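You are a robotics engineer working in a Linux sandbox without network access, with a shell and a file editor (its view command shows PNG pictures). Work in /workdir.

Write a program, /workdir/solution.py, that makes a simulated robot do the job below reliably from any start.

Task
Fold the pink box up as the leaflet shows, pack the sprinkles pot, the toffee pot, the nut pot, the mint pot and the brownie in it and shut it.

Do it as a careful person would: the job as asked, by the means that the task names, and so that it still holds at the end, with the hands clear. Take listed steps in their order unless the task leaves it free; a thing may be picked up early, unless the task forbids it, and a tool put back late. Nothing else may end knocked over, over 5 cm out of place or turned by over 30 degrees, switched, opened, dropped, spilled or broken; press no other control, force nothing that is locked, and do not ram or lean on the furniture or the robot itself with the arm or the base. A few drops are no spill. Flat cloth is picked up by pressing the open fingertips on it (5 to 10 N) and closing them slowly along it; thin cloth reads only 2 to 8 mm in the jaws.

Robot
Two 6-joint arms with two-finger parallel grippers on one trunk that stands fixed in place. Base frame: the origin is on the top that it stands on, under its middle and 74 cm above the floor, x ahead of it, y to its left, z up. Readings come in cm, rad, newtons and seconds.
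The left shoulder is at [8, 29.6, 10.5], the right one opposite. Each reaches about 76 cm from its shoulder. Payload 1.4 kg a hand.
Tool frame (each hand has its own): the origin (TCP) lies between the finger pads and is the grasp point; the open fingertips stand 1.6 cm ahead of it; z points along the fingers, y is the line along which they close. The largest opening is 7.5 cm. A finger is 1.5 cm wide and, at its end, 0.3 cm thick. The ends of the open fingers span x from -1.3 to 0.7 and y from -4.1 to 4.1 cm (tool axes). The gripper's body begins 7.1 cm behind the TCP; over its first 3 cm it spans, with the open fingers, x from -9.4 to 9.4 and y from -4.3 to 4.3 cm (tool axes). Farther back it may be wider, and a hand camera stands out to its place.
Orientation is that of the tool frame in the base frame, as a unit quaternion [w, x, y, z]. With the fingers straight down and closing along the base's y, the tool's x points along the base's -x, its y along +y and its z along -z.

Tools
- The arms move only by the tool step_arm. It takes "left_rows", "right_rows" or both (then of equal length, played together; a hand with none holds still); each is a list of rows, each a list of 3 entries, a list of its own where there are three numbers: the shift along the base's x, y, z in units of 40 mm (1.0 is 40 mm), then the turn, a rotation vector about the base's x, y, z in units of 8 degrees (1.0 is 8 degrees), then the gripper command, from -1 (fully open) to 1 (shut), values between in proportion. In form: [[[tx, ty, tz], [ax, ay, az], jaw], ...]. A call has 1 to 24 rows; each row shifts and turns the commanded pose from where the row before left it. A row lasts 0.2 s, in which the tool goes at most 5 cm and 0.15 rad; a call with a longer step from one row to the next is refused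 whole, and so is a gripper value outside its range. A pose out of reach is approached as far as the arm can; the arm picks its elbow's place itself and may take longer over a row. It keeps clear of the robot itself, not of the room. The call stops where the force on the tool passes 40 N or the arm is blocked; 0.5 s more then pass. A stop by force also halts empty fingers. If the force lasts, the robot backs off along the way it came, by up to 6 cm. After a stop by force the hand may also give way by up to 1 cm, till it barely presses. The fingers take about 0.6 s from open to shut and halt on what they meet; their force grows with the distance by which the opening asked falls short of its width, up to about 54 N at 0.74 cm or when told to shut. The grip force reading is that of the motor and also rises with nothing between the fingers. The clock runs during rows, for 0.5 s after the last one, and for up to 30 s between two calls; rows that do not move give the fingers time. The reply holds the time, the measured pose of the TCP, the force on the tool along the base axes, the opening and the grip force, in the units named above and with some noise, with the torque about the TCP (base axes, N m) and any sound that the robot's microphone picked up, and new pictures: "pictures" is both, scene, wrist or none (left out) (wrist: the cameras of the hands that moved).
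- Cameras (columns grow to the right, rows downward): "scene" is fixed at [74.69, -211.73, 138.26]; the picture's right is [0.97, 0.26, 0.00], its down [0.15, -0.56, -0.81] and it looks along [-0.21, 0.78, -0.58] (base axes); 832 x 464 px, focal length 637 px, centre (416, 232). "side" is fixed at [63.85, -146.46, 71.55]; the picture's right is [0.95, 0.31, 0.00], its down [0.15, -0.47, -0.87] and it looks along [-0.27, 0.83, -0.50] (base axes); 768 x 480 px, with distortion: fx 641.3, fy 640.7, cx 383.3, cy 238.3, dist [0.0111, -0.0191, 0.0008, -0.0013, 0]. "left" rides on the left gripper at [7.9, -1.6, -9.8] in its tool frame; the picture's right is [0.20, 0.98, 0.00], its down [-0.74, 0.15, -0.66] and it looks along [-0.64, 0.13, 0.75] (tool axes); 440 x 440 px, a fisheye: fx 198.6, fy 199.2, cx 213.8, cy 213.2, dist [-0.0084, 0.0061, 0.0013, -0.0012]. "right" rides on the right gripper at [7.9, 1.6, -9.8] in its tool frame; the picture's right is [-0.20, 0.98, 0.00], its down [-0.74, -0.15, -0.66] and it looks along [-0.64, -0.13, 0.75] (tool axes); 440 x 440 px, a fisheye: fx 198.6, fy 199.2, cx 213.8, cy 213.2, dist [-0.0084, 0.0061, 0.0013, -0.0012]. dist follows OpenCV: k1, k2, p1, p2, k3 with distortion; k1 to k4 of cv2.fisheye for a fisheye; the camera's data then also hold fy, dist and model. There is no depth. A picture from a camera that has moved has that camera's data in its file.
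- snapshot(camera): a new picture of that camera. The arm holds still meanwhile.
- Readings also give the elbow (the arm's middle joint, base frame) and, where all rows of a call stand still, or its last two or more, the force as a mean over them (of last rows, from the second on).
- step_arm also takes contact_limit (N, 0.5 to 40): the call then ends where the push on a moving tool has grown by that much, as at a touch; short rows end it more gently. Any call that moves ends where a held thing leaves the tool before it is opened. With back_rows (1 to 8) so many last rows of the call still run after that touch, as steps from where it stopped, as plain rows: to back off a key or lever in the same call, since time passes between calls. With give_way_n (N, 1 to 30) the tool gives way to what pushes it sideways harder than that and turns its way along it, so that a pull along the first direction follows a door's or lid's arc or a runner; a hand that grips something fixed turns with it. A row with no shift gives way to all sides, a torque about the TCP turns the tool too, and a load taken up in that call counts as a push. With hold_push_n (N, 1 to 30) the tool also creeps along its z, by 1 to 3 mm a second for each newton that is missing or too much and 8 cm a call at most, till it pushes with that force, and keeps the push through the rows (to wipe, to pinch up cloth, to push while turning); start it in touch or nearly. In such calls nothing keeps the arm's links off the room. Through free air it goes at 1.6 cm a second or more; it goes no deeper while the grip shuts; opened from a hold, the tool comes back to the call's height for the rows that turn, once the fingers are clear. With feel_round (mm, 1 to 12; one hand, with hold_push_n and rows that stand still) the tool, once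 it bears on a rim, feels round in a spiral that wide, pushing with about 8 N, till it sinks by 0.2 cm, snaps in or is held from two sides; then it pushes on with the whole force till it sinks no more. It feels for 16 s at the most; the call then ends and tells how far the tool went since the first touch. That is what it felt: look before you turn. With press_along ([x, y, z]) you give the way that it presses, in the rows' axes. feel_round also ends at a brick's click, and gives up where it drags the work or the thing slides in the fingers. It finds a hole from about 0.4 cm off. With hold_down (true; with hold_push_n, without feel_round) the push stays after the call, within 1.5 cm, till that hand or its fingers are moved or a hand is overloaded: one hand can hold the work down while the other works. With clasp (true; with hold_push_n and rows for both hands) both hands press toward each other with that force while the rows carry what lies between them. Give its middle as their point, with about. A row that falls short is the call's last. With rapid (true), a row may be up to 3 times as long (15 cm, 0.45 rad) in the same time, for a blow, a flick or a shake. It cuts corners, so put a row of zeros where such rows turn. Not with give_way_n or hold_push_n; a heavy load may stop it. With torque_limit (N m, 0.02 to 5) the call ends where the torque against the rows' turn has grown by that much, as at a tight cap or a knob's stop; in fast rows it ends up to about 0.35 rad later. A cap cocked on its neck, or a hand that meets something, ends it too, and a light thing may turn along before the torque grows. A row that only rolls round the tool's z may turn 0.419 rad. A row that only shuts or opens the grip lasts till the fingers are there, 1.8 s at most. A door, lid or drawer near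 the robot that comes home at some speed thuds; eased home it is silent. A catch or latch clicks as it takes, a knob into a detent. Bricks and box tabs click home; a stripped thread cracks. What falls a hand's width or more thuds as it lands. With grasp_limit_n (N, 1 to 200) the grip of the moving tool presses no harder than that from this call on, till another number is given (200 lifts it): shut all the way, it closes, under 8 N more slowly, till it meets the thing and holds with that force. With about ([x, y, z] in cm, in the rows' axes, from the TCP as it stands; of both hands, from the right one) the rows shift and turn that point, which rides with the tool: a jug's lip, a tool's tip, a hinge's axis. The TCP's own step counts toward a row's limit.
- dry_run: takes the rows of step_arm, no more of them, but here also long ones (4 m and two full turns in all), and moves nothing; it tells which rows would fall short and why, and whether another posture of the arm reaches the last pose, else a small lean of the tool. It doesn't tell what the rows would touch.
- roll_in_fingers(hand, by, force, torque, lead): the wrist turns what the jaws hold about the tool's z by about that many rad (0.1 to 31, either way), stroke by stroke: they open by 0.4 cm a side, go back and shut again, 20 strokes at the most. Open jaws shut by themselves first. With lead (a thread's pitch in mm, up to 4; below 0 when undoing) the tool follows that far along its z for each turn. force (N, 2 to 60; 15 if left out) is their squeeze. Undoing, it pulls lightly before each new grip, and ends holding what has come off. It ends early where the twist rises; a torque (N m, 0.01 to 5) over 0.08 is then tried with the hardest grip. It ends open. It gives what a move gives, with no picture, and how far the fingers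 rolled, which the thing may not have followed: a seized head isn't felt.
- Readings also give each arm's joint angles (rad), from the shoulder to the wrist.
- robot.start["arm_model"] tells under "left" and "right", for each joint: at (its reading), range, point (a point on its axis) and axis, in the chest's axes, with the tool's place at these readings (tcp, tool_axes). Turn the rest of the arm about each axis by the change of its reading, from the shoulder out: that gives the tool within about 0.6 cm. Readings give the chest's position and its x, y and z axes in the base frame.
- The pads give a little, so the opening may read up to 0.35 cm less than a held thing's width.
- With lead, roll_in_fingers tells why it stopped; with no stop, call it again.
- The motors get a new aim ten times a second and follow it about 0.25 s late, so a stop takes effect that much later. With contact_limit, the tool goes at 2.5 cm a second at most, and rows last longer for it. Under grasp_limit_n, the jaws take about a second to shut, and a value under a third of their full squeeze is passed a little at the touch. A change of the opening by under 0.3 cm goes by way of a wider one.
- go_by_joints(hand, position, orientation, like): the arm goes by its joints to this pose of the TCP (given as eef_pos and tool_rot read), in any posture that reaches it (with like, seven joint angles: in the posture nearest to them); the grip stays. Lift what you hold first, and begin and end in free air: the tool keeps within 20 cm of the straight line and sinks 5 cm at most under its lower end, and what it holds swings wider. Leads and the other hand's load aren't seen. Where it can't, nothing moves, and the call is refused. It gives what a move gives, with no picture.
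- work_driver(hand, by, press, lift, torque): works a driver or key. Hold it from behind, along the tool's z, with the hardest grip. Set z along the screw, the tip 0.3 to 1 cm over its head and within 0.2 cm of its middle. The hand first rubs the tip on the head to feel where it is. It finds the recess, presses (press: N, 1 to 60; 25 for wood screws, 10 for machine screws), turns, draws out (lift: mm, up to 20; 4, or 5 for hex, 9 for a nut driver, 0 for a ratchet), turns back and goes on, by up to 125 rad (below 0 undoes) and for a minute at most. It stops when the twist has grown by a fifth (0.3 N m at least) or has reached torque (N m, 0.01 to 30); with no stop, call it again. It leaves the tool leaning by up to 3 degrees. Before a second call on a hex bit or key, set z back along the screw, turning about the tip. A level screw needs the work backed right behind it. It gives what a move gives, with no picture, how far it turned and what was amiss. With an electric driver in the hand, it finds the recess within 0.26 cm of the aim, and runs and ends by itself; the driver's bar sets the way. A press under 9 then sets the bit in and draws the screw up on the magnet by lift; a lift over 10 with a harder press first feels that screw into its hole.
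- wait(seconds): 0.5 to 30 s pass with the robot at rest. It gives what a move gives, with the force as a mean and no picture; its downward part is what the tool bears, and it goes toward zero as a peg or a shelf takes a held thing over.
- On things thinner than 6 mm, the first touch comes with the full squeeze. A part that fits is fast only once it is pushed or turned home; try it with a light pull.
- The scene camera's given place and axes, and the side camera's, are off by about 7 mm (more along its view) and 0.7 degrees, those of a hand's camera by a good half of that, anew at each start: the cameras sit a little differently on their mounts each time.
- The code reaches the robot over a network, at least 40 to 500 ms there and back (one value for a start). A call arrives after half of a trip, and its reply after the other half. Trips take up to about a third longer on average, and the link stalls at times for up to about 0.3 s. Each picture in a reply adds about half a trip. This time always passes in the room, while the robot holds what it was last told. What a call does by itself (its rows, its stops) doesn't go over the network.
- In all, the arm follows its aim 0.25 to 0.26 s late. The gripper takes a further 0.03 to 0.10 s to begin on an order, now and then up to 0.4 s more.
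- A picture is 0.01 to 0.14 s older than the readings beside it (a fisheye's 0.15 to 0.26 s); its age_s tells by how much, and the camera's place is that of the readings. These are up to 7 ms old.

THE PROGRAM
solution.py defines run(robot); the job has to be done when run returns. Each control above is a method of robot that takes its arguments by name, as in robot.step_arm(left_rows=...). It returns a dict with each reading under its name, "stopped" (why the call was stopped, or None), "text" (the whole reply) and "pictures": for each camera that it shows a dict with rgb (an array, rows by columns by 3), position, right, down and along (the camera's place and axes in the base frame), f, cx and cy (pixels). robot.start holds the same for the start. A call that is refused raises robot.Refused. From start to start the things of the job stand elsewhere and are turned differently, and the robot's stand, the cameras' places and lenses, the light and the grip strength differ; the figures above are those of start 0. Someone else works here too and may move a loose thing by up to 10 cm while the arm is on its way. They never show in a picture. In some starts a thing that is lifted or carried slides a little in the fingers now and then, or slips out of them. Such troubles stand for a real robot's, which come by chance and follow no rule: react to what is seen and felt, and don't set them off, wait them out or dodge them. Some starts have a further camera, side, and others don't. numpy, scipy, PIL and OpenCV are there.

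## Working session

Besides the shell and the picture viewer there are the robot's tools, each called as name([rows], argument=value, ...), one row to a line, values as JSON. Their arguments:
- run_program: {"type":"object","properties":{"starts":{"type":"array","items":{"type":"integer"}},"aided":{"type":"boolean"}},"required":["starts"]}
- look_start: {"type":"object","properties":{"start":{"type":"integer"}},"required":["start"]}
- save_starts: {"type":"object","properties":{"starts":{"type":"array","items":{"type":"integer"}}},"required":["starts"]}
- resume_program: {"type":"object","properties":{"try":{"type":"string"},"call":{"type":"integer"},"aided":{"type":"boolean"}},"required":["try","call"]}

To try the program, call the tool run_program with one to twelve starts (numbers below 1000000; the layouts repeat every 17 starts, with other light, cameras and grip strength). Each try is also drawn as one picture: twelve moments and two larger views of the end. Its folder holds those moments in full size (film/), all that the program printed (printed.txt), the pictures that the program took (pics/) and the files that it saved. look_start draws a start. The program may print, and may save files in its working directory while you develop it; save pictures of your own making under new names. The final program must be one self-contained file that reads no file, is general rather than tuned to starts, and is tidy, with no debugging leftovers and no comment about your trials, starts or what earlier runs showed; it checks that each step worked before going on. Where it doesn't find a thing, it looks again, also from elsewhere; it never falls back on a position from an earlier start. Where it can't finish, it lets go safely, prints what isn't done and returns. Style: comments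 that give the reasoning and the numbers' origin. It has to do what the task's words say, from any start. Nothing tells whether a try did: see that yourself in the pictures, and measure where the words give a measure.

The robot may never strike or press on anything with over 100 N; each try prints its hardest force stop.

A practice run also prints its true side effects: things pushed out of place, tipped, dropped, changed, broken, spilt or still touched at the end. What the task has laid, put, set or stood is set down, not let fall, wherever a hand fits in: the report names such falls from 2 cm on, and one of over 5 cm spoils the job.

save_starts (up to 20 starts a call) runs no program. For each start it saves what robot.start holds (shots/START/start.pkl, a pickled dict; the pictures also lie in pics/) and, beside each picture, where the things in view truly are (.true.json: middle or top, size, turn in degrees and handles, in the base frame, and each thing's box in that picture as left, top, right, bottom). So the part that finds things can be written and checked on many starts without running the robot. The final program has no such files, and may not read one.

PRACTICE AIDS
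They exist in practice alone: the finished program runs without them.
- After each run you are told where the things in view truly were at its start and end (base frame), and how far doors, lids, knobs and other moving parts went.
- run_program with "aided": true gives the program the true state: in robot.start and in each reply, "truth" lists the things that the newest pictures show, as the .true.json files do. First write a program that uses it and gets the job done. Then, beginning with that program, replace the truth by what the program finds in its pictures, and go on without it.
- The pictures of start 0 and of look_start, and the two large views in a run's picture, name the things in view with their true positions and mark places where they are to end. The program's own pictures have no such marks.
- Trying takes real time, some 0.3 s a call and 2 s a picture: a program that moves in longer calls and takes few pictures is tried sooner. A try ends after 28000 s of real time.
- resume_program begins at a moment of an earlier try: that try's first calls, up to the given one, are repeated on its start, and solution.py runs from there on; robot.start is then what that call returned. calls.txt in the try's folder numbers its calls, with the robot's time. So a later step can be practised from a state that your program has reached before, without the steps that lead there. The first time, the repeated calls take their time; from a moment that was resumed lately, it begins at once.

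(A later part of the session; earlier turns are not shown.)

```bash
cd /workdir && cat src/30_fold.py
```

```text
# ---------------------------------------------------------------- looking at the box
def place(s, n, yaw):
    return table(s, n), rot(Z, yaw)


def between(a, b, n=6):
    turn = wrap(bearing(b[1][:, 0]) - bearing(a[1][:, 0]))
    return [(a[0] + (b[0] - a[0]) * t, rot(Z, turn * t) @ a[1]) for t in np.arange(1, n + 1) / n]


def stands(h, box, cm=2.5):
    """Whether the box is at this place, give or take so much at its middle and at the lid's end."""
    return all(np.linalg.norm(h.at(0, y, 0) - box[0] - y * box[1][:, 1]) < cm for y in (0, 22))


def upright(p, tilt=0.0, roll=0.0):
    """Fingers down and tilted outward, camera toward the shoulder."""
    return rot(np.cross(outward(p), Z), tilt) @ frame(-Z, -outward(p)) @ rot(Z, roll)


def glance(h, x, y, z, roll=0.0, over=8.0):
    """A picture with the fingers over this point of the box."""
    p = h.at(x, y, z); h.travel(*hover(p, upright(p, 0 if roll else 12, roll), 0), 7.5, over=over, grasp_limit_n=200)
    return h.view()


def agreement(fits):
    """How much of the model's edges does show, over the least that a true fit gives (so 1 and more is good)."""
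    fits = [f for f in fits if f]
    if not fits: return 0
    hit, plain = (np.concatenate([f[key] for f in fits]) for key in ('hit', 'plain'))
    # A true fit finds 70 % of the outline against the table and 45 % of the rest, a false one 15 %.
    each = [f['hit'].mean() / 0.22 for f in fits if len(f['hit']) > 80]
    return min(each + [(hit * (1 + plain)).sum() / max(40, np.where(plain, 1.2, 0.28).sum())])


def locate(h, views, moved, **unsure):
    """Fit the box to these views. If it is not where it was left, search the pink in them and in the scene camera's. Returns whether it was there."""
    h.expect(**{name: guesses[0] for name, guesses in unsure.items()}); x, P = h.x.copy(), h.P.copy()
    if agreement(h.study(views, moved, **unsure)) > 1: return True
    h.x, h.P = x.copy(), P.copy(); tried = []
    scene = View(h.picture(h.robot.snapshot(camera='scene')['pictures']['scene']))
    for box in pink_places(views[-1:] + [scene], h.angles, h.box(), 21, 100):
        h.x, h.P = x.copy(), P.copy(); h.put(box); good = agreement(h.study(views[-1:], (1.5, 4), **unsure))
        tried.append((good, h.box()) if good > 0.9 else (0, box))
    h.x, h.P = x, P; h.put(max(tried, key=lambda t: t[0])[1]); h.loosen(1.0, 3); print('   SEARCHED', [t[0] for t in tried])
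    return False


def look(h, y, z=11.0, moved=(1.0, 2.0), **unsure):
    """Look at the box from its left and from its right: one view alone leaves a wall's angle open."""
    h.expect(**{name: guesses[0] for name, guesses in unsure.items()})
    for again in range(3):
        first = math.copysign(70, joints(*h.pose())[0][5])
        views = [glance(h, 0, y, z + 2 * again, roll) for roll in (first, -first)]
        if locate(h, views, moved, **unsure): return views
    raise GiveUp('the box is not to be seen')


def room(h, poses, enough=0.3):
    """How far these poses keep the joints from their stops (rad), and the hand from the table, the leaflet and the other arm (10 cm count as 1)."""
    least = min(enough, *[min(margin(p, R), (p[2] + (BODY @ R[2]).min() - 0.7) / 5, (h.off_leaflet(p + HULL @ R.T).min() - 1) / 10) for p, R, *_ in poses])
    return least if least < 0 else min(least, *[(h.off_other(p, R) - 1.5) / 10 for p, R, *_ in poses[::max(1, len(poses) // 5)]])


def best(h, plans, avoid=None):
    """Of several lists of poses, the index of the one that leaves the most room, also to these points; of equal ones, the first."""
    def spared(plan): return 1 if avoid is None else min(off_hand(avoid, p, R).min() for p, R, *_ in plan) / 8
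    rooms = [min(room(h, plan), spared(plan)) - 0.05 * i / len(plans) for i, plan in enumerate(plans)]; print('plan', where(), int(np.argmax(rooms)), round(max(rooms), 2))
    return int(np.argmax(rooms))


# ---------------------------------------------------------------- side walls
REACH = 1.7
WALLS = place(48, -8, 66)


def pinch_ear(h, side):
    """One finger holds the side wall down, the other takes the ear's end and tilts it up."""
    name = 'earF' + 'LR'[side > 0]; angle = h.angles[name]; top = 44 - angle
    o, u = h.at(side * 10.8, -8.8, 0), h.dir(-Y); axis = np.cross(u, Z)
    def pose(cam, pitch, at, z, lean, gap, press=0.0):
        R = rot(axis, lean) @ rot(-u * np.sign(cam @ axis), pitch) @ frame(-Z, cam)
        tip = o + at * u + Z * (z + 0.45 * abs(R[2, 0]) + max(0, 0.3 * math.sin(math.radians(lean))))
        return loaded(tip + gap / 2 * rot(axis, lean) @ u - REACH * R[:, 2], R, -press * Z, tip)
    ways = [(h.dir(c * X), pitch) for pitch in (0, 8, -8, 16, -16) for c in (-side, side)]
    way = ways[best(h, [[pose(*w, -1, 4, -3, 7.4), pose(*w, -1, 0, top, 6)] for w in ways])]
    p, R = pose(*way, -1, 1.3 + 5 * math.sin(math.radians(angle)), -3, 7.45)
    h.travel(p + 1.5 * Z, R, 7.45, over=7); h.settle(p, R)
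    h.go(*pose(*way, -1, 0, -3, 7.45), speed=0.5, trimmed=True)
    h.go(*pose(*way, -1.2, 0, -3, 1 + 5.92 * math.cos(math.radians(angle))), 0, rest=2, grasp_limit_n=11, trimmed=True)
    gap = min(h.opening, 7)
    h.move([(*pose(*way, -1 + 0.6 * t, 0.35, top * t, gap - 0.8 * t, 12), 0) for t in (0.2, 0.4, 0.6, 0.8, 1)], turn=8, trimmed=True)
    p, R = h.pose(); h.go(p - 0.5 * R[:, 2] + 0.3 * Z, R, 7.5, grasp_limit_n=200)
    h.go(p - 3 * R[:, 2] + 3 * Z)


def lift_side(h, side, to):
    """Clamp the raised ear across its two edges: it is a lever for the side wall, and a handle for the blank."""
    wall, ear = 'side' + 'LR'[side > 0], 'earF' + 'LR'[side > 0]
    p = (side * 11.33, -8.8 - 3.5 * math.cos(math.radians(h.angles[ear])), 2.2)
    grips = [rot(-X, pitch) @ frame(-Z, Y) for pitch in (8, 14, 2, 20)]
    R = grips[best(h, [[h.on(wall, p, R), h.on(wall, p, R, to, **{wall: 62})] for R in grips])]
    q, Q = h.on(wall, p, R)
    h.travel(q + 3 * Z, Q, 6.5, over=7); h.settle(q + 0.4 * Z, Q, within=0.2)
    h.go(q, Q, trimmed=True); h.go(None, None, 0, rest=2, grasp_limit_n=40, trimmed=True)
    if not stands(h, to, 0.1):
        h.move([(*h.on(wall, p, R, b), 0) for b in between(h.box(), to)], speed=1.5, turn=4, trimmed=True); h.put(to)
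    h.move([(*h.on(wall, p, R, **{wall: a}), 0) for a in (10, 20, 30, 40, 50, 62, 50, 40, 30)], turn=6, trimmed=True)
    h.go(None, None, 6.5, grasp_limit_n=200, trimmed=True)
    q, Q = h.pose(); h.go(q - 5 * Q[:, 2])


WIDTH = {'side': 5.15, 'wing': 4.35, 'flap': 4.2}


def astride(name, along, pitch, cam, wall, hand, gap, depth=2.1):
    """A pose on the flat parent panel: the jaws lie astride this panel's free edge, turned about its crease by `hand`,
    and the outer pad's tip touches the panel, which is turned by `wall`, so deep below that edge."""
    at, axis = axis_of(name); out = np.cross(Z, axis)
    R = rot(axis, hand) @ frame(rot(Z, pitch) @ -out, cam * axis)
    tip = at + along * axis + rot(axis, wall) @ ((WIDTH[name[:4]] - depth) * out - CARD / 2 * Z)
    return tip + rot(axis, hand) @ Z * gap / 2 - REACH * R[:, 2], R


# The hand's lean and gap while the outer finger goes over the crease to the one that presses on the card.
FLATTEN = ((10, 6.8), (20, 6.1), (30, 5.4), (32, 4.7), (32, 4.0), (32, 3.2), (29, 2.4), (21, 1.9), (10, 1.5))


def flatten(h, name, spots, steps=len(FLATTEN)):
    """Fold an upright panel flat on its parent: one finger holds that down, just beyond the panel's sweep."""
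    at, axis = axis_of(name); out = np.cross(Z, axis); width = WIDTH[name[:4]]; c, B = h.box()
    anchor = min(width + 0.8, 7.0 - width * math.cos(math.radians(h.angles[name])))
    def pose(along, pitch, cam, lean, gap, z=0.0, press=0.0):
        R = rot(axis, lean) @ rot(out, pitch) @ frame(-Z, cam * axis)
        tip = at + along * axis - anchor * out + Z * (CARD / 2 + z + 0.45 * abs(R[2, 0]) + 0.3 * math.sin(math.radians(lean)))
        p = tip + gap / 2 * rot(axis, lean) @ out - REACH * R[:, 2]
        return (*loaded(c + B @ p, B @ R, -press * B @ (Z + 0.1 * out), c + B @ tip), gap)
    grips = [(np.array([*spot, 0]) @ axis, pitch, cam) for spot in spots for pitch in (0, 10, -10, 20, -20) for cam in (1, -1)]
    grip = grips[best(h, [[pose(*g, 0, 7.5, 6)] + [pose(*g, *w) for w in FLATTEN] for g in grips])]
    h.travel(*pose(*grip, 0, 7.5, 9), grasp_limit_n=25); h.settle(*pose(*grip, 0, 7.5, 0.8), within=0.2, speed=2)
    h.go(*pose(*grip, 0, 7.5, 0, 16), rest=1, trimmed=True)
    for w in FLATTEN[:steps]:
        h.go(*pose(*grip, *w, 0, 20), turn=8, trimmed=True)
    PEEK(h)
    h.move([pose(*grip, *w, 0, 16) for w in FLATTEN[steps - 2::-1]] + [pose(*grip, 0, 7.5, 0, 8), pose(*grip, 0, 7.5, 9)], turn=8, trimmed=True)


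def fold_side(h, side):
    """Clamp the half-raised side wall and fold it flat on the base, since it springs back by about 75 degrees."""
    wall = 'side' + 'LR'[side > 0]
    up = [(a, a, CARD) for a in np.linspace(45, 153, 11)]
    def pose(grip, *where, **more): return h.on('base', *astride(wall, *grip, *where, **more))
    grips = [(side * 3.2, side * pitch, -side) for pitch in (15, 22, 30, 38)]
    grip = grips[best(h, [[pose(g, *w) for w in up] for g in grips])]
    # The lower finger goes in just under the wall's edge.
    q, Q = pose(grip, 45, 45, CARD); normal = h.dir(-side, 0, 1) / math.sqrt(2); gap = 4.0
    edge = h.on(wall, (side * 13.8, 0, 0), Q)[0]
    start = q + normal * ((edge - q) @ normal - 0.5 + gap / 2) + 0.4 * Q[:, 2]
    h.travel(start - 4 * Q[:, 2], Q, gap, over=7); h.settle(start - 3 * Q[:, 2], Q, within=0.2)
    h.go(start, Q, speed=1.5, trimmed=True)
    h.move([(start + (q - start) / 2, Q, 2.0), (q, Q, 0)], speed=0.5, rest=2, grasp_limit_n=40, trimmed=True)
    h.move([(*pose(grip, *w), 0) for w in up + up[-2:3:-1]], turn=6, trimmed=True)
    h.go(None, None, 3, grasp_limit_n=200, trimmed=True)
    q, Q = h.pose(); h.go(q - 5 * Q[:, 2])


def tipped(box, hinge, degrees):
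    """The box's pose when it is turned about the crease at this y, which stays on the table."""
    c, B = box; at = c + B @ [0, hinge, 0]; H = rot(B[:, 0], degrees)
    return at + H @ (c - at), H @ B


def carry(h, *stations, spots=(0, -5, 5), depth=2.6):
    """Hold the box by a side wall and take it through these poses, each a list of small steps."""
    plans = []
    for side in (-1, 1):
        wall = 'side' + 'LR'[side > 0]
        for y in spots:
            for pitch in (10, 25, 18, -5, -20):
                for cam in (Y, -Y):
                    p, R = (side * (13.8 + REACH - depth), y, CARD / 2), frame(rot(Z, side * pitch) @ (-side * X), cam)
                    plans.append([h.on(wall, p, R, b) for b in [h.box()] + sum(stations, [])])
    (q, Q), *way = plans[best(h, plans)]
    h.travel(q - (depth + 1) * Q[:, 2], Q, 3.5, grasp_limit_n=200); h.go(q, Q, speed=1.5)
    h.go(None, None, 0, rest=2, grasp_limit_n=200)
    for steps in stations:
        h.move([(*w, 0) for w in way[:len(steps)]], speed=1.5, turn=4, rest=1); way = way[len(steps):]
    h.put(stations[-1][-1])
    h.go(None, None, 3)
    q, Q = h.pose(); h.go(q - (depth + 2.4) * Q[:, 2])


# ---------------------------------------------------------------- the second hand
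def call_helper(g, h, x, y):
    """Bring the other hand over this point of the box, and let it see the box for itself."""
    h.draw_in(-50); g.hear(h); g.draw_in(bearing(g.at(-x, y, 0) - SHOULDER))
    views = [g.view()]
    for back, z in ((8, 14), (2, 10.5)):
        p = g.at(-x, y, z); p -= back * outward(p)
        g.travel(*hover(p, upright(p, 20), 0), over=7); views.append(g.view())
    g.learn_mount(views); x, P = g.x.copy(), g.P.copy()
    if agreement(g.study(views, (0, 0))) < 0.8:
        g.x, g.P = x, P
        raise Stopped('the other hand does not find the box')


def hold_down(g, h, x, y, force=14, tilt=36, roll=0):
    """The other hand presses on this point of the card, so that the box stays where it is."""
    call_helper(g, h, x, y)
    tip = g.at(-x, y, CARD)
    R = upright(tip, tilt, roll); p = tip - min(FINGERS[:4] @ R.T, key=lambda q: q[2])
    g.move([(p + 6.5 * Z, R, 0), (p + 2.5 * Z, R, 0)], speed=2, grasp_limit_n=200); g.note_lag()
    g.go(p, R, speed=0.7, trimmed=True); g.go(*loaded(p, R, -force * Z, tip), speed=0.7, turn=2, rest=2, trimmed=True)


def let_go(g):
    p, R = g.pose(); g.go(p + 0.5 * Z, R, speed=1.0, turn=3); g.go(p + 7 * Z, R); g.draw_in()


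# ---------------------------------------------------------------- ears
EARS = place(54, -1, 45)
# The edges of the shut fingers in tool axes, from the tip 5 cm up, as the hand's camera shows them.
FINGERS = np.array([(x, side * (0.3 + 0.2 * d), 1.6 - d) for d in np.arange(0, 5.1, 0.25)
                    for x in (-0.7 - 0.65 * d, 0.7 + 0.08 * d) for side in (-1, 1)])


def touch(point, push, R, depth):
    """The TCP's place when the shut fingers, reaching so far below this point of an upright card's
    top edge, touch it from behind; and the slope of the side that touches."""
    rim = (FINGERS - TIP * Z) @ R.T
    near = (rim[rim[:, 2] < depth] @ push).max()
    return point - depth * Z - near * push - TIP * R[:, 2], (near - (rim[:4] @ push).max()) / depth


def fold_ear(h, side, end, peak):
    """Push the ear round with the shut fingers, far past square."""
    ear = 'ear' + 'FB'[end > 0] + 'LR'[side > 0]; start = h.angles[ear]
    def path(tilt, roll, swing):
        way, slopes = [], []
        for a in (start - 16, *np.linspace(start, peak, 12)):
            point, A = h.on(ear, (side * 13.5, end * 13.1, 0), np.eye(3), **{ear: a})
            R = upright(point, tilt, roll + side * end * swing * (a - peak / 2))
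            p, slope = touch(point, unit(A[:, 2] * [1, 1, 0]), R, 2.4)
            way.append((p, R)); slopes.append(slope)
        return room(h, [(way[0][0] + 3.5 * Z, way[0][1])] + way, 0.2) - 0.2 * np.mean(slopes[4:]) - 0.0005 * abs(tilt), way
    _, way = max((path(tilt, roll, swing) for tilt in (-10, 0, 10, 20, 30) for roll in (-80, -40, 0, 40, 80) for swing in (-0.4, 0, 0.4)), key=lambda w: w[0])
    p, R = way[0]
    h.travel(p + 3.5 * Z, R, 0, grasp_limit_n=200)
    h.move([(*q, 0) for q in way], speed=1.5, rest=1); h.trim(*way[-1], speed=1); PEEK(h)
    h.move([(*q, 0) for q in way[-2:5:-1]] + [(*hover(*way[6], 7), 0)], speed=2)


# ---------------------------------------------------------------- the front wall
FRONT = place(33, 0, 43)


def across(h, y, z, gap, lean, push=(0.0, 0.0), pitch=22):
    """Jaws along the box, with the tip of the leading pad at this place and pushing so hard (y, z)."""
    R = h.box()[1] @ rot(X, lean) @ rot(-Y, pitch) @ frame(-Z, -X); tip = h.at(0.3, y, z + 0.17)
    ahead = h.dir(rot(X, lean) @ Y)
    return (*loaded(tip - gap / 2 * ahead - REACH * R[:, 2], R, h.dir(0, *push), tip), gap)


def on_front(panel, y, z, front, top=0.0, inner=0.0):
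    """Where this point of the flat blank's middle line gets to, and the normal of the panel's outside."""
    Rs, ts = placements(dict(front=front, top=top, inner=inner)); k = NAMES.index(panel)
    return Rs[k] @ [0, y, z] + ts[k], -Rs[k][:, 2]


def square_side(h, side, y=-6.0):
    """Push a side wall upright and let it come back slowly: the crease's friction then keeps it as steep as it can rest."""
    wall = 'side' + 'LR'[side > 0]
    def path(tilt, roll):
        way, slopes = [], []
        for a in np.linspace(52, 104, 7):
            point, _ = h.on(wall, (side * 13.8, y, 0), np.eye(3), **{wall: a}); R = upright(point, tilt, roll)
            p, slope = touch(point, h.dir(-side * X), R, 1.4)
            way.append((p, R, 0)); slopes.append(slope)
        return room(h, [(way[0][0] + 3.5 * Z, way[0][1])] + way, 0.2) - 0.2 * np.mean(slopes) - 0.0005 * abs(tilt), way
    _, way = max((path(tilt, roll) for tilt in (-30, -20, -10, 0, 10, 20) for roll in range(-100, 101, 20)), key=lambda w: w[0])
    p, R, _ = way[0]
    h.travel(p + 3.5 * Z, R, 0, grasp_limit_n=200)
    h.move(way, speed=1.5, rest=1)
    h.move(way[-2:1:-1], speed=0.2); PEEK(h)
    h.withdraw(0, 5)


class SideHold:
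    """The other hand holds its near side wall and presses it on the table; its readings tell if the box slides."""
    def __init__(s, g, y=3.5):
        s.g, s.y, s.p = g, y, (-(13.8 + REACH - 2.8), y, CARD / 2)
        grips = [frame(rot(Z, -pitch) @ X, cam) for pitch in (30, 35, 25) for cam in (Y, -Y)]
        s.R = grips[best(g, [[g.on('sideL', s.p, R), g.on('sideL', s.p, R, sideL=90)] for R in grips])]
        q, Q = g.on('sideL', s.p, s.R)
        g.travel(q - 4 * Q[:, 2], Q, 4.0, grasp_limit_n=200); g.go(q, Q, speed=1.5); g.note_lag()
        g.go(q, Q, 0, rest=2, trimmed=True); s.stand(g.angles['sideL'])

    def stand(s, degrees, force=24):
        g = s.g; way = [g.on('sideL', s.p, s.R, sideL=a) for a in np.linspace(g.angles['sideL'], degrees, 4)[1:]]
        g.move([(*loaded(*w, -force * Z, g.at(-8.65, s.y, 0)), 0) for w in way], speed=1.0, turn=4, rest=1, trimmed=True)
        g.expect(2, sideL=degrees)

    def crease(s, h):
        """The point of the wall's crease under the jaws, and the crease's bearing, as the first hand sees them."""
        s.g.read(h.reply); p, R = s.g.pose(); R = R @ s.R.T
        return MIRROR @ (p + R @ [-8.65 - s.p[0], 0, 0]), bearing(MIRROR @ R[:, 1])

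    def tie(s, h): s.tied = h.box(), s.crease(h)

    def follow(s, h):
        ((c, B), (p0, a0)), (p, a) = s.tied, s.crease(h); H = rot(Z, a - a0)
        h.put((p + H @ (c - p0), H @ B)); print('      follow', B.T @ (h.box()[0] - c), round(a - a0, 1))


def roll_front(h, hold):
    """Push the front wall up against the side that the other hand holds, press the inner wall over the ears, and squeeze the two together."""
    gap = 4.1
    def under(front, lean, gap, more=0.0):
        edge, _ = on_front('inner', -19.8, 0, front); ahead, down = rot(X, lean) @ Y, rot(X, lean) @ -Z
        depth = min(1.5, (edge[2] - 0.55 - gap * ahead[2]) / -down[2])
        tip = edge + depth * down - (0.3 + 0.2 * depth) * ahead + more * Y
        return across(h, tip[1], tip[2], gap, lean)
    def on_inner(bend):
        top = min(0.85 * bend, 85)
        return on_front('inner', np.interp(bend, (40, 90, 180), (-18.3, -18.7, -18.4)), 0, 90.5, top, bend - top)[0]
    def over(ahead, down):
        lean = max(3, 18 - ahead / 5)
        return across(h, on_inner(ahead)[1] - 0.3 * np.clip((100 - ahead) / 20, 0, 1), on_inner(down)[2], gap if ahead < 60 else 5.2, lean)
    def bent():
        p, R = h.pose(); c, B = h.box(); tip = B.T @ (p + REACH * R[:, 2] - c) + (h.opening / 2 + 0.3) * Y
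        return math.degrees(math.atan2(tip[1] + 9.15, tip[2] - 5.5))
    def step(pose): h.track([pose], most=36); hold.follow(h)
    def bend_to(goal):
        for _ in range(14):
            bend = max(0, bent()); print('      bend', round(bend)); PEEK(h)
            if bend > goal: return
            step(over(bend + 18, bend + np.interp(bend, (30, 80), (4, 14))))
        raise Stopped('the inner wall does not go over')
    hold.tie(h); start = h.angles['front']; p, R, _ = under(start, 24, 0, -1.5)
    h.travel(p + 0.3 * Z, R, 0, over=9)
    for front, lean, opening in ((start, 24, 0), (start / 2 + 23, 23, 0), (46, 22, 0), (58, 20, gap), (72, 20, gap)): step(under(front, lean, opening))
    PEEK(h); hold.stand(95); h.read(hold.g.reply); hold.follow(h); PEEK(h)
    step(under(82, 20, gap)); step(over(0, 0)); bend_to(84)
    # The fold has pushed the free side's ear into the tray, where it would wedge the wall. Rocking lets it slide back.
    for _ in range(3):
        bias = h.bias; h.press([over(72, 72)], speed=0.6); h.bias = bias; h.press([over(96, 96)], speed=0.6)
    bend_to(97)
    g = hold.g; p, R = g.pose(); g.go(p, R, speed=1, turn=3); g.go(None, None, 2.5); PEEK(h)
    for bend in (112, 126, 140):
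        tip = on_inner(bend); h.track([across(h, tip[1], tip[2], tip[1] + 9.45, 0)], most=38, grasp_limit_n=40); PEEK(h)
    for force in (20, 26, 30, 26, 30):
        for z in (2.0, 1.5): h.track([across(h, -6.7, z, 2.7, 0)], most=38, grasp_limit_n=200)
        # The tabs ride over the base to their slots and lift the fold as they do, so the hand must not bear down yet.
        p, R = h.pose(); h.go(p, R, rest=1); h.grip(200); PEEK(h)
        # The jaws have drawn the box to where its front, at y = -9.3, lies on the outer pad.
        p, R = h.pose(); c, B = h.box(); h.put((c + B[:, 1] * ((p - c) @ B[:, 1] + 9.3 - max(0.97, h.opening) / 2), B))
        if h.opening > 1.25: continue
        # Rocked about the fold's outer corner, the inner fingertip draws the inner wall down, and the tabs into their slots.
        h.grip(30); h.note_lag(); z = (h.pose()[0] - across(h, -8.33, 0, 0.97, 0)[0])[2]
        for lean, down in ((0, force), (7, force), (14, force), (0, 0)):
            t = math.radians(lean); p, R, _ = across(h, -8.33, z - 0.97 * math.sin(t), 0.97 * math.cos(t) + 3.9 * math.sin(t), -lean, (0, -down))
            h.press([(p, R, 0)], speed=0.5, turn=3, rest=1); PEEK(h)
        # A wall that has not caught springs open and bears on both pads.
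        h.press([(None, None, 1.7)], rest=2, grasp_limit_n=200); PEEK(h)
        if h.squeeze < 1.2: break
    else: raise Stopped('the tabs do not catch in their slots')
    h.go(None, None, 4); h.withdraw(0, 6); PEEK(h)


def seat_tabs(h):
    """Press on the fold's inner crease till both tabs are heard to click into their slots."""
    for y, force in ((-8.5, 24), (-8.3, 28), (-8.7, 28), (-8.1, 30), (-8.5, 32), (-8.9, 30)):
        if h.clicks + h.other.clicks >= 2: break
        h.settle(*across(h, y, 6.2, 0, 0), within=0.1, speed=1.5); h.go(*across(h, y, 5.3, 0, 0), speed=0.5, trimmed=True)
        h.press([across(h, y, 5.45, 0, 0, (0, -force))], speed=0.5, turn=2, rest=2); PEEK(h)
        h.go(*across(h, y, 5.6, 0, 0), speed=0.5, turn=2, trimmed=True); h.withdraw(0, 2)
    return h.clicks + h.other.clicks >= 2
```

```bash
cd /workdir && cat src/40_lid.py src/50_job.py dev/hooks.py dev/common.py
```

```text
# ---------------------------------------------------------------- the lid
FAR = place(78, -11, 48)


def tilt_back(box, degrees):
    """Steps that stand the tray up on its back wall by so much, and put it down again."""
    # With the crease off the table only the lid's end bears on it, and the pads can hold the small torque.
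    up = [tipped(box, 9.15, -a) for a in np.linspace(0, degrees, 10)]
    up = [(c + min(1.2, 0.4 * k) * Z, B) for k, (c, B) in enumerate(up)]
    return [up[1:], up[-2::-1]]


def fold_edge(h, name):
    """Clamp a wing or the flap while the lid stands off the table, take the lid down and fold it over."""
    at, axis = axis_of(name); out = np.cross(Z, axis); flat = dict(back=0, lid=0)
    first, tops = (max(40, h.angles['back'] + h.angles['lid'] + 20), (124,)) if name == 'flap' else (32, (140, 130, 120))
    def pose(grip, a): return h.on('lid', *astride(name, *grip, a, a, CARD), **flat)
    def path(top, *grip):
        crease = at + grip[0] * axis
        lift = h.on('lid', crease, np.eye(3))[0] - h.at(crease)
        q, Q = pose(grip, first); normal = h.dir(rot(axis, first) @ Z)
        edge = h.on(name, crease + WIDTH[name[:4]] * out - CARD / 2 * Z, Q)[0]
        start = q + lift; start = start + normal * ((edge - start) @ normal - 0.6 + gap / 2) + 0.3 * Q[:, 2]
        return [(start - 4 * Q[:, 2], Q), (start, Q), (q + lift, Q)] + [pose(grip, a) for a in np.linspace(first + 25, top, 8)]
    gap = 4.5; spots = (0, 3, -3) if name == 'flap' else (24 * axis[1], 22 * axis[1], 26 * axis[1])
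    grips = [(top, along, pitch, cam) for top in tops for along in spots for pitch in (0, 15, -15, 25, -25, 33, -33, 40, -40) for cam in (1, -1)]
    others = h.card([n for n in ('flap', 'wingL', 'wingR') if n != name], **flat)
    grip = grips[best(h, [path(*g) for g in grips], others)]; top = grip[0]; print('plan', grip)
    before, start, shut, *way = path(*grip)
    h.travel(*before, gap, over=9, grasp_limit_n=200); h.settle(before[0] + before[1][:, 2], before[1], within=0.2)
    h.go(*start, speed=1.5, trimmed=True)
    h.move([((start[0] + shut[0]) / 2, start[1], 2.2), (*shut, 0)], speed=0.5, rest=2, grasp_limit_n=40, trimmed=True)
    h.move([(*w, 0) for w in way], turn=6, trimmed=True); PEEK(h)
    h.move([(*w, 0) for w in way[-2:0:-1]], turn=6, trimmed=True)
    h.go(None, None, 3, grasp_limit_n=200, trimmed=True); h.withdraw(6, 4)


# ---------------------------------------------------------------- packing
# The brownie stands in the middle, corners toward the walls; round it each pot is over 1 cm from it and from the wings' and the flap's way.
SEATS = {'brownie': ((0, 0.7),), 'pot': ((3.9, -4.0), (-3.9, -4.0), (3.9, 5.2), (-3.9, 5.2))}


def in_box(h, thing):
    c, B = h.box(); return (B.T @ (thing.p - c))[:2]


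def seated(h, thing):
    return min(np.linalg.norm(in_box(h, thing) - seat) for seat in SEATS[thing.kind]) < 2.3


def out_of_the_way(h, thing):
    """The flap swings in to y = -7.3 and the wings to x = 7.6; a pot is 2.3 cm in radius."""
    x, y = in_box(h, thing); return seated(h, thing) and abs(x) < 5.1 and y > -4.8


def take_stock(h):
    """Where the five things are: in the box, or else on the table."""
    views = look(h, 0, 12); things = spot(h, views, h.at(0, 0, 0), 9, KIT); print('   stock', [(t.kind, in_box(h, t), round(t.score, 2)) for t in things])
    return things if len(things) == 5 else survey(h, views)[0]


def pack(h, things, fine):
    """Set the things on their seats, till a look into the box shows all of them fine there."""
    def seat():
        free = [h.at(x, y, 0) for x, y in SEATS[thing.kind]]
        # The seat with the most room round it; of free ones, the first.
        goal = max(free, key=lambda p: min([6.5] + [np.linalg.norm(p - o.p) for o in things if o is not thing and o.kind == 'pot']))
        return goal, bearing(h.dir(1, 1, 0)) if thing.kind == 'brownie' else None
    for failures in range(6):
        for thing in sorted((t for t in things if not fine(h, t)), key=lambda t: (t.kind == 'pot', np.linalg.norm(in_box(h, t)))):
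            if not attempt(h, move_thing, thing, things, seat, failures, 9.5): break
        things = take_stock(h)
        if all(fine(h, t) for t in things): return things
    raise GiveUp('the things cannot all be packed')


# ---------------------------------------------------------------- shutting the lid
CLOSE = place(47.3, -3.5, 33)


def behind_lid(g, up, off=0.0):
    """The shut fingers against the outside of the lid, which stands at this angle to the table. At first its end rests on their back."""
    lid = max(min(10, (up - 18) / 3), up - 90)
    reach, pitch = np.interp(up, (12, 30, 90, 120, 170), (14.8, 14.2, 10, 9, 9.5)), np.interp(up, (30, 55, 130, 170), (33, 22, 22, 38))
    point, A = g.on('lid', (np.interp(up, (30, 90), (-5.5, -3)), 14.28 + reach, -off), np.eye(3), back=up - lid, lid=lid)
    ahead = rot(Z, np.interp(up, (50, 120), (-20, -8))) @ outward(point)
    R = frame(rot(np.cross(Z, ahead), pitch) @ ahead, -Z) @ rot(Z, 90)
    rim = (FINGERS - TIP * Z) @ R.T @ A
    return point - rim[rim[:, 1] + reach < 17.3, 2].max() * A[:, 2] - TIP * R[:, 2], R, 0


def astride_front(h, depth, gap, lean):
    """The jaws astride the front wall, the inner finger's tip so far below its top; with a gap to spare, they stand evenly round it."""
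    t = math.radians(lean); spare = max(0, gap * math.cos(t) - 0.97 - depth * math.tan(t))
    return across(h, -8.33 + depth * math.tan(t) + spare / 2, 5.45 - depth, gap, lean, pitch=24)


def shut(h):
    g = h.other; call_helper(g, h, 3, 12); start = g.angles['back'] + g.angles['lid']
    p, R, _ = behind_lid(g, start, 0.5); g.travel(p - 4 * R[:, 2], R, 0, grasp_limit_n=200)
    h.study([glance(h, -2, -11, 11, 60)], (0.5, 1))
    q, Q, gap = astride_front(h, 2.2, 3.2, 0); h.travel(q + 5 * Z, Q, gap, grasp_limit_n=200); h.descend(q, Q, (3.2, 1.5, 0))
    h.go(None, None, 0, rest=2, grasp_limit_n=35, trimmed=True); PEEK(h)
    q, Q = h.pose(); c, B = h.box(); h.put((c + B[:, 1] * ((q - c) @ B[:, 1] + 8.81), B))
    g.read(h.reply); g.settle(p - 3 * R[:, 2], R, within=0.2); g.go(p, R, speed=1.2, trimmed=True)
    g.move([behind_lid(g, up) for up in (*np.linspace(start, 40, 5), *range(50, 111, 10), 118)], speed=1.2, turn=4, trimmed=True); PEEK(h)
    h.read(g.reply); h.go(None, None, 1.5, grasp_limit_n=200, trimmed=True)
    h.track([astride_front(h, *w) for w in ((1.0, 1.5, 0), (0.7, 1.5, 12), (0.5, 1.5, 22), (0.5, 1.5, 26))], speed=0.6, turn=4); PEEK(h)
    g.read(h.reply); g.press([behind_lid(g, up) for up in (130, 140)], speed=1.2, turn=4)
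    g.track([behind_lid(g, up) for up in (150, 155, 160, 165, 170, 173)], speed=0.6); PEEK(h)
    h.read(g.reply); h.withdraw(5, 2)
    g.track([behind_lid(g, up) for up in (177, 180, 183, 186)], speed=0.6); PEEK(h)
    p, R = g.pose(); g.go(p + 1.5 * Z, R, speed=0.3); g.go(p + 5 * Z, R, speed=1)
    g.draw_in()

# ---------------------------------------------------------------- the job
def get_clear(h):
    """Let go, and lift both hands off whatever they touch."""
    for hand in (h.other, h):
        hand.read(hand.reply)
        if lowest(*hand.pose()) < 9:
            hand.go(*hand.pose(), min(7.5, hand.opening + 1.3), rest=1, grasp_limit_n=200, may_stop=True)
            # Along the fingers, unless the other arm is in the way.
            if hand.withdraw(3, 7, may_stop=True): hand.withdraw(0, 7, may_stop=True)
    if np.linalg.norm((h.other.pose()[0] - SHOULDER)[:2]) > 32: h.other.draw_in()


def attempt(h, step, *more, **options):
    """Whether a step ran to its end. If not, the hands are clear again."""
    try:
        step(h, *more, **options)
        return True
    except Stopped as why:
        print(f'FAILED {step.__name__} was stopped: {why}'); PEEK(h); get_clear(h)
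        return False


def work(h, name, step, good, least, y, z=11.0, moved=(1.0, 2.0), **unsure):
    """Do a step (function and arguments) and look, till this crease rests at a good angle. Less than the least will not do."""
    for _ in range(3):
        if h.angles[name] > good: return
        attempt(h, *step); look(h, y, z, moved, **unsure)
    if h.angles[name] < least: raise GiveUp(f'the crease {name} rests at only {h.angles[name]:.0f} degrees')


def bring(h, goal, via=None, y=-2, **options):
    """Slide the box to this place."""
    for _ in range(4):
        if stands(h, goal): return
        attempt(h, carry, between(h.box(), via, 3) + between(via, goal) if via else between(h.box(), goal), **options); via = None
        look(h, y, 11.5, (1.5, 3), **{wall: (h.angles[wall],) for wall in ('sideL', 'sideR') if h.angles['inner'] < 45})
    if not stands(h, goal, 4): raise GiveUp('the box cannot be moved')


def side_walls(h):
    look(h, -4, 9)
    # The ear that lies about 36 cm from the shoulder is the easier to reach; it is the handle that takes the blank to its place.
    def trouble(ear): return abs(np.linalg.norm((ear - SHOULDER)[:2]) - 36) + 2 * max(0, 13 - h.off_leaflet(ear))
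    first = min((-1, 1), key=lambda side: trouble(h.at(side * 11, -12, 0)))
    for side in (first, -first):
        wall, ear = 'side' + 'LR'[side > 0], 'earF' + 'LR'[side > 0]
        for _ in range(8):
            if h.angles[wall] > 15: break
            if h.angles[ear] > 15:
                attempt(h, lift_side, side, h.box() if stands(h, WALLS) else WALLS)
                look(h, -4, 9, **{wall: (26, 10, 0), ear: (h.angles[ear],)})
            else:
                attempt(h, pinch_ear, side); unsure = {ear: (20, 5, 35)}
                if not locate(h, [glance(h, side * 6, -9, 9, over=6)], (1, 2), **unsure): look(h, -4, 9, **unsure)
        if h.angles[wall] < 15: raise GiveUp('a side wall cannot be lifted')
    for side, n in ((-1, 'L'), (1, 'R')):
        work(h, 'side' + n, (fold_side, side), 64, 58, -2, **{'side' + n: (80, 50, 25), 'earF' + n: (-2, 15), 'earB' + n: (-2,)})


def ears(h):
    names = {'ear' + 'FB'[end > 0] + 'LR'[side > 0]: (side, end) for end in (1, -1) for side in (-1, 1)}
    def fold_ears(h):
        hold_down(h.other, h, 2, 28)
        for ear, (side, end) in names.items():
            for _ in range(2):
                if h.angles[ear] > 78: break
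                fold_ear(h, side, end, 178); wall = 'side' + ear[-1]
                look(h, end * 2 - 4, **{ear: (95, 60, 30, 0), wall: (h.angles[wall],)})
        let_go(h.other)
    for _ in range(3):
        bring(h, EARS)
        if not attempt(h, fold_ears): look(h, -4, moved=(1.5, 3), **{ear: (h.angles[ear], 95, 50) for ear in names})
        if min(h.angles[ear] for ear in names) > 72: return
    raise GiveUp('an ear does not stay folded in')


def tilt_front(h):
    to = place(52, -2, 37)
    carry(h, between(h.box(), to, 3), [tipped(to, -9.15, a) for a in (10, 20, 30, 46)], [tipped(to, -9.15, a) for a in (30, 15, 0)], spots=(-5.5,), depth=3.5)


def roll(h):
    g = h.other; call_helper(g, h, 6, 8); hold = SideHold(g)
    h.study([glance(h, -2, -13, 13, 60, over=11)], (0.5, 1), sideR=(70,))
    square_side(h, -1)
    roll_front(h, hold)
    h.expect(1.5, front=90, top=85, inner=95, sideL=89, sideR=89, earFL=90, earFR=90)
    if not seat_tabs(h): raise Stopped('the tabs do not click home')
    g.withdraw(4, 5, 4); g.draw_in()
    h.expect(0.3, front=89.5, top=89, inner=91, sideL=89.5, sideR=89.5, earFL=90, earFR=90)


def front_wall(h):
    work(h, 'front', (tilt_front,), 9, 6, -4, 11, (1.5, 4), sideL=(72,), sideR=(72,), front=(15, 0))
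    bring(h, FRONT, y=-6); SAVE('roll', h, h.other)
    if not attempt(h, roll): raise GiveUp('the front wall cannot be rolled over')
    look(h, -2, moved=(1.5, 3))


def tilt_lid(h):
    via = place(68, -8, 45); way = between(h.box(), FAR) if stands(h, FAR, 6) else between(h.box(), via) + between(via, FAR)
    carry(h, way, *tilt_back(FAR, 67), spots=(-3, -1, -5), depth=3.3)


def lid_edges(h):
    bring(h, EARS)
    work(h, 'back', (tilt_lid,), 12, 9, 20, 15, (1.5, 3), back=(18, 30, 0), lid=(0,)); SAVE('far', h, h.other)
    # The flap is finished first, since the hand that flattens it would meet an upright wing.
    for names in (['flap'], ['wingL', 'wingR']):
        for name in names:
            if not stands(h, FAR, 4): bring(h, FAR, y=18)
            work(h, name, (fold_edge, name), 45, 40, 24, 14, **{name: (64, 30, 0)}, back=(15,), lid=(0,))
        for name in names:
            spots = ((0, 0), (3, 0), (-3, 0)) if name == 'flap' else ((0, 23), (0, 26))
            work(h, name, (flatten, name, spots, 8), 85, 78, 24, 14, **{name: (90, 70)}, back=(15,))


def shut_lid(h):
    bring(h, CLOSE, place(74, -3, 42), 2, spots=(0.6,))
    things = take_stock(h)
    if not all(out_of_the_way(h, t) for t in things): pack(h, things, out_of_the_way)
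    SAVE('close', h, h.other, things=[])
    attempt(h, shut)
    look(h, 0, 13, (1.5, 3), lid=(90, 50), back=(87,))
    if h.angles['back'] + h.angles['lid'] < 170: raise GiveUp('the lid does not stay shut')


def whole_job(h):
    things = park(h); SAVE('parked', h, h.other, things=things)
    side_walls(h); SAVE('sides', h, h.other)
    ears(h); SAVE('ears', h, h.other)
    front_wall(h); SAVE('tray', h, h.other)
    lid_edges(h); SAVE('edges', h, h.other)
    h.other.draw_in(15); look(h, 0, 12); pack(h, things, seated); SAVE('packed', h, h.other, things=[])
    shut_lid(h)
    print('DONE')

# ======== development hooks
import pickle, sys, os, time
np.set_printoptions(precision=2,suppress=True,linewidth=200)
import builtins
def print(*a,**k):
    if 'MOCK' in globals(): builtins.print(*a,**k)
    else:
        with open('log.txt','a') as f: builtins.print(*a,file=f,**k)
class Counted:
    def __init__(s,robot,n=0): s.robot=robot; s.n=n; s.start=robot.start; s.Refused=robot.Refused; s.truth={}; s.note(robot.start)
    def note(s,r):
        s.fresh=[t['name'] for t in r.get('truth') or []]
        for t in r.get('truth') or []: s.truth[t['name']]=t
    def __getattr__(s,k):
        f=getattr(s.robot,k)
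        def g(**kw):
            s.n+=1; r=f(**kw); s.note(r); return r
        return g
def where():
    f=sys._getframe(2)
    while f.f_code.co_name in ('move','go','trim','fit','look','travel','settle','glance','draw_in','track','withdraw','press','descend'): f=f.f_back
    return f'{f.f_code.co_name}:{f.f_lineno}'
def CHECK(h,steps):
    if steps:
        c=min((h.off_other(p,R),k) for k,(p,R,g) in enumerate(steps))
        if c[0]<3: print('   !! other arm',round(c[0],1),'row',c[1],'of',len(steps),h.name,where())
    m=[margin(p,R) for p,R,g in steps]
    if m and min(m)<0.02: i=int(np.argmin(m)); print('   !! margin',round(min(m),2),'row',i,'of',len(m),where(),joints(*steps[i][:2])[0],np.round(m[max(0,i-4):i+4],2),steps[i][0])
    worst=(99,)
    for k,(p,R,g) in enumerate(steps):
        H=np.vstack([HULL,[(4+a,b,-16.6) for a in(-4,4) for b in (-4,4)],[(x,y,-8) for x in (-9.4,-6,-3) for y in (-4.3,0,4.3)]]); H[H[:,2]>0,1]*=((g or h.opening)/2+.3)/4.3
        d=h.off_leaflet(H@R.T+p); P=(H@R.T+p)@h.M; i=d.argmin(); worst=min(worst,(round(d[i],1),k,str(H[i]),round(P[i]@table(1,0)),round(P[i]@table(0,1)),round(P[i,2])))
    if worst[0]<1.5: print('   !! leaflet',*worst,'of',len(steps),h.name,where())
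    if THINGS and steps and not where().startswith('move_thing'):
        def near(p,R,g):
            H=np.vstack([FINGERS[::6]+np.sign(FINGERS[::6]*Y)*(g or 0)/2,[(x,y,z) for x in np.linspace(-9.4,2,7) for y in (-4.3,0,4.3) for z in (-7.1,-10)],[(x,1.6,-9.5) for x in (5,7,10)],[(4+a,b,z) for a in(-4,0,4) for b in (-4,0,4) for z in (-12,-16.6,-20)]])@R.T+p
            return min(off_thing(H@h.M,t).min() for t in THINGS)
        c=min(near(*q) for q in steps)
        if c<1.2: print('   !! thing',round(c,1),h.name,where())
    def low(p,R,g):
        H=HULL.copy(); k=H[:,2]>0; H[k,1]*=(g/2+.3)/4.3; return p[2]+(H@R[2]).min()
    if steps and min(low(*q) for q in steps)<-2.8: print('   !! low',round(min(low(*q) for q in steps),2),where())
LOG=[]
def SHOW(h):
    LOG.append((h.cmd,h.read_p,h.read_R,h.force,h.M[1,1]*h.M@np.array(h.reply[h.name+'_torque']),h.reply['stopped']))
    if type(h.robot.robot).__name__!='Mock': pickle.dump(LOG,open('moves.pkl','wb'))
    r=h.reply; p,R=h.pose(); a,A=h.aim(); c,B=h.box()
    extra=[l[:150] for l in r['text'].split('\n') if l and not l.startswith(('left_','right_','chest','clock','stop','picture')) and 'allow a turn' not in l]
    print(f"#{h.robot.n}{h.name[0]} {where():15s} t={r['clock']:.0f} box{B.T@(p-c)} err{B.T@(p-a)} r{np.degrees(B.T@log(R@A.T)).round(1)} F{(B.T@h.force).round(0)} o={h.opening}/{h.gap:.2f} g={r[h.name+'_grip_force']} {(r['stopped'] or '')[:110]}",extra or '')
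SHORT={'left side':'sideL','right side':'sideR','left front ear':'earFL','right front ear':'earFR','left back ear':'earBL','right back ear':'earBR','front wall':'front','wall top':'top','inner wall':'inner','back wall':'back','lid':'lid','lid flap':'flap','left lid wing':'wingL','right lid wing':'wingR'}
def TRUTH(h):
    if not hasattr(h.robot,'fresh'): return ''
    out=[]
    for n in h.robot.fresh:
        t=h.robot.truth[n]
        if 'moves' in t and abs(t['now'])>1.4: out.append(f"{SHORT.get(n[9:],n)}={t['now']:.0f}")
        elif n=='pink box': out.append(f"BOX{t['centre']} {t['yaw']:.0f} tilt{t['tilt']}".replace(', ',','))
    return ' '.join(sorted(out))
def draw_fit(view,f,k=2):
    im=cv2.resize(view.rgb[...,::-1],None,fx=k,fy=k,interpolation=cv2.INTER_CUBIC).copy()
    if f:
        e=edge_points(view,f['R'],f['p'],f['angles']); hit=set(f['e']['k'][f['hit']])
        for uv,i in zip(e['uv'],e['k']):
            cv2.circle(im,tuple(np.round((uv+.5)*k*16-8).astype(int)),14,(0,255,0) if i in hit else (0,0,255),-1,cv2.LINE_AA,4)
    return im
def FIT(h,views,fits,free):
    sd=dict(zip(CREASES,np.degrees(np.sqrt(np.diag(h.P)[FOLDS])))); A=h.angles
    print(f"#{h.robot.n}    fit {h.name[0]}",' '.join(f"{f['hit'][f['plain']].sum()}/{f['plain'].sum()}+{f['hit'][~f['plain']].sum()}/{(~f['plain']).sum()}" if f else 'none' for f in fits),f"A={agreement(fits):.1f} box{h.x[BOX][:2].round(1)} {math.degrees(h.x[17]):.1f}",' '.join(f"{n}={A[n]:.0f}~{sd[n]:.1f}" for n in free),'| T:',TRUTH(h))
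    if type(h.robot.robot).__name__!='Mock': cv2.imwrite(f'fit{h.robot.n:03d}.jpg',np.hstack([draw_fit(v,f,1.4) for v,f in zip(views,fits)]))
THINGS=[]
def SAVE(tag,*hands,things=None):
    if things is not None: THINGS[:]=things
    d=[{k:v for k,v in h.__dict__.items() if k not in('robot','reply','other')} for h in hands]; robot=hands[0].robot
    more={'things':[(t.kind,t.p,t.turn,t.score) for t in THINGS]}
    if type(robot.robot).__name__!='Mock': pickle.dump((robot.n,d,more),open(f'state_{tag}.pkl','wb'))
    print(f'=== saved {tag} at call {robot.n}')
def LOAD(robot,path):
    n,d,more=pickle.loads(bytes.fromhex(STATES[path])); robot=Counted(robot,n)
    if isinstance(d,dict): d=[d]
    THINGS[:]=[Thing(*t) for t in more.get('things',[])]
    hands=[Hand(robot,d[0]['name']),Hand(robot,'left' if d[0]['name']=='right' else 'right')]
    for h,e in zip(hands,d):
        if 'angles' in e:
            h.x[:18]=e.pop('x'); h.P[:18,:18]=e.pop('P'); h.expect(0.1,**e.pop('angles'))
        h.__dict__.update(e)
    hands[0].other,hands[1].other=hands[1],hands[0]
    return hands
def BEGIN(robot):
    robot=Counted(robot); t=robot.truth['pink box']; h=Hand(robot,'right' if t['centre'][1]<0 else 'left')
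    m=h.M[1,1]; h.x[BOX]=t['centre'][0],m*t['centre'][1],math.radians(t['yaw'] if m>0 else 180-t['yaw']); return h
def PEEK(h,cam='side'):
    if cam not in h.robot.start['pictures']: cam='scene'
    r=h.robot.snapshot(camera=cam); print(f'#{h.robot.n}    peek',TRUTH(h))
def TIPS(h,w):
    p,R=h.pose(); c,B=h.box()
    def tips(p,R,g): return np.array([B.T@(p+REACH*R[:,2]+k*g/2*R[:,1]-c) for k in(-1,1)])
    T=tips(p,R,h.opening); print('      tips',*T.round(1),'off',*(T-tips(*w)).round(1))
def TRY(h,f,*a,**k):
    try: return f(h,*a,**k)
    except Stopped as e:
        print('FAILED',f.__name__,a,str(e)[:100]); PEEK(h); h.go(None,None,5,grasp_limit_n=200,may_stop=True); h.withdraw(3,5,may_stop=True)
def down(h,pitch=0,lean=0,roll=0):
    """fingers down, camera toward the lid; pitch: tips away from the lid; lean: tips toward box +x"""
    return rot(h.dir(0,-1,0),lean)@rot(h.dir(-1,0,0),pitch)@frame(-Z,h.dir(Y))@rot(Z,roll)
def calibrate(h):
    views=[]
    for x,y,z,pi,le,ro in [(0,0,12,5,0,0),(0,-12,8,20,0,0),(6,0,6,10,25,0),(0,-8,7,5,0,70),(-8,-2,5,25,-25,0),(0,-8,6,10,0,-60),(0,4,5,-10,0,0),(0,-4,18,30,0,0)]:
        h.go(h.at(x,y,z),down(h,pi,le,ro),rest=0)
        v=h.view(); views.append(v)
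        if len(views)==1: h.learn_mount(views)
        h.study([v],(0,0))
    h.learn_mount(views)
def run(robot):
    try: job(robot)
    except (Stopped,GiveUp) as e:
        import traceback; builtins.print('ABORT',repr(e)[:200]); print('ABORT',repr(e)[:200],[f'{f.name}:{f.lineno}' for f in traceback.extract_tb(e.__traceback__)][1:])
```

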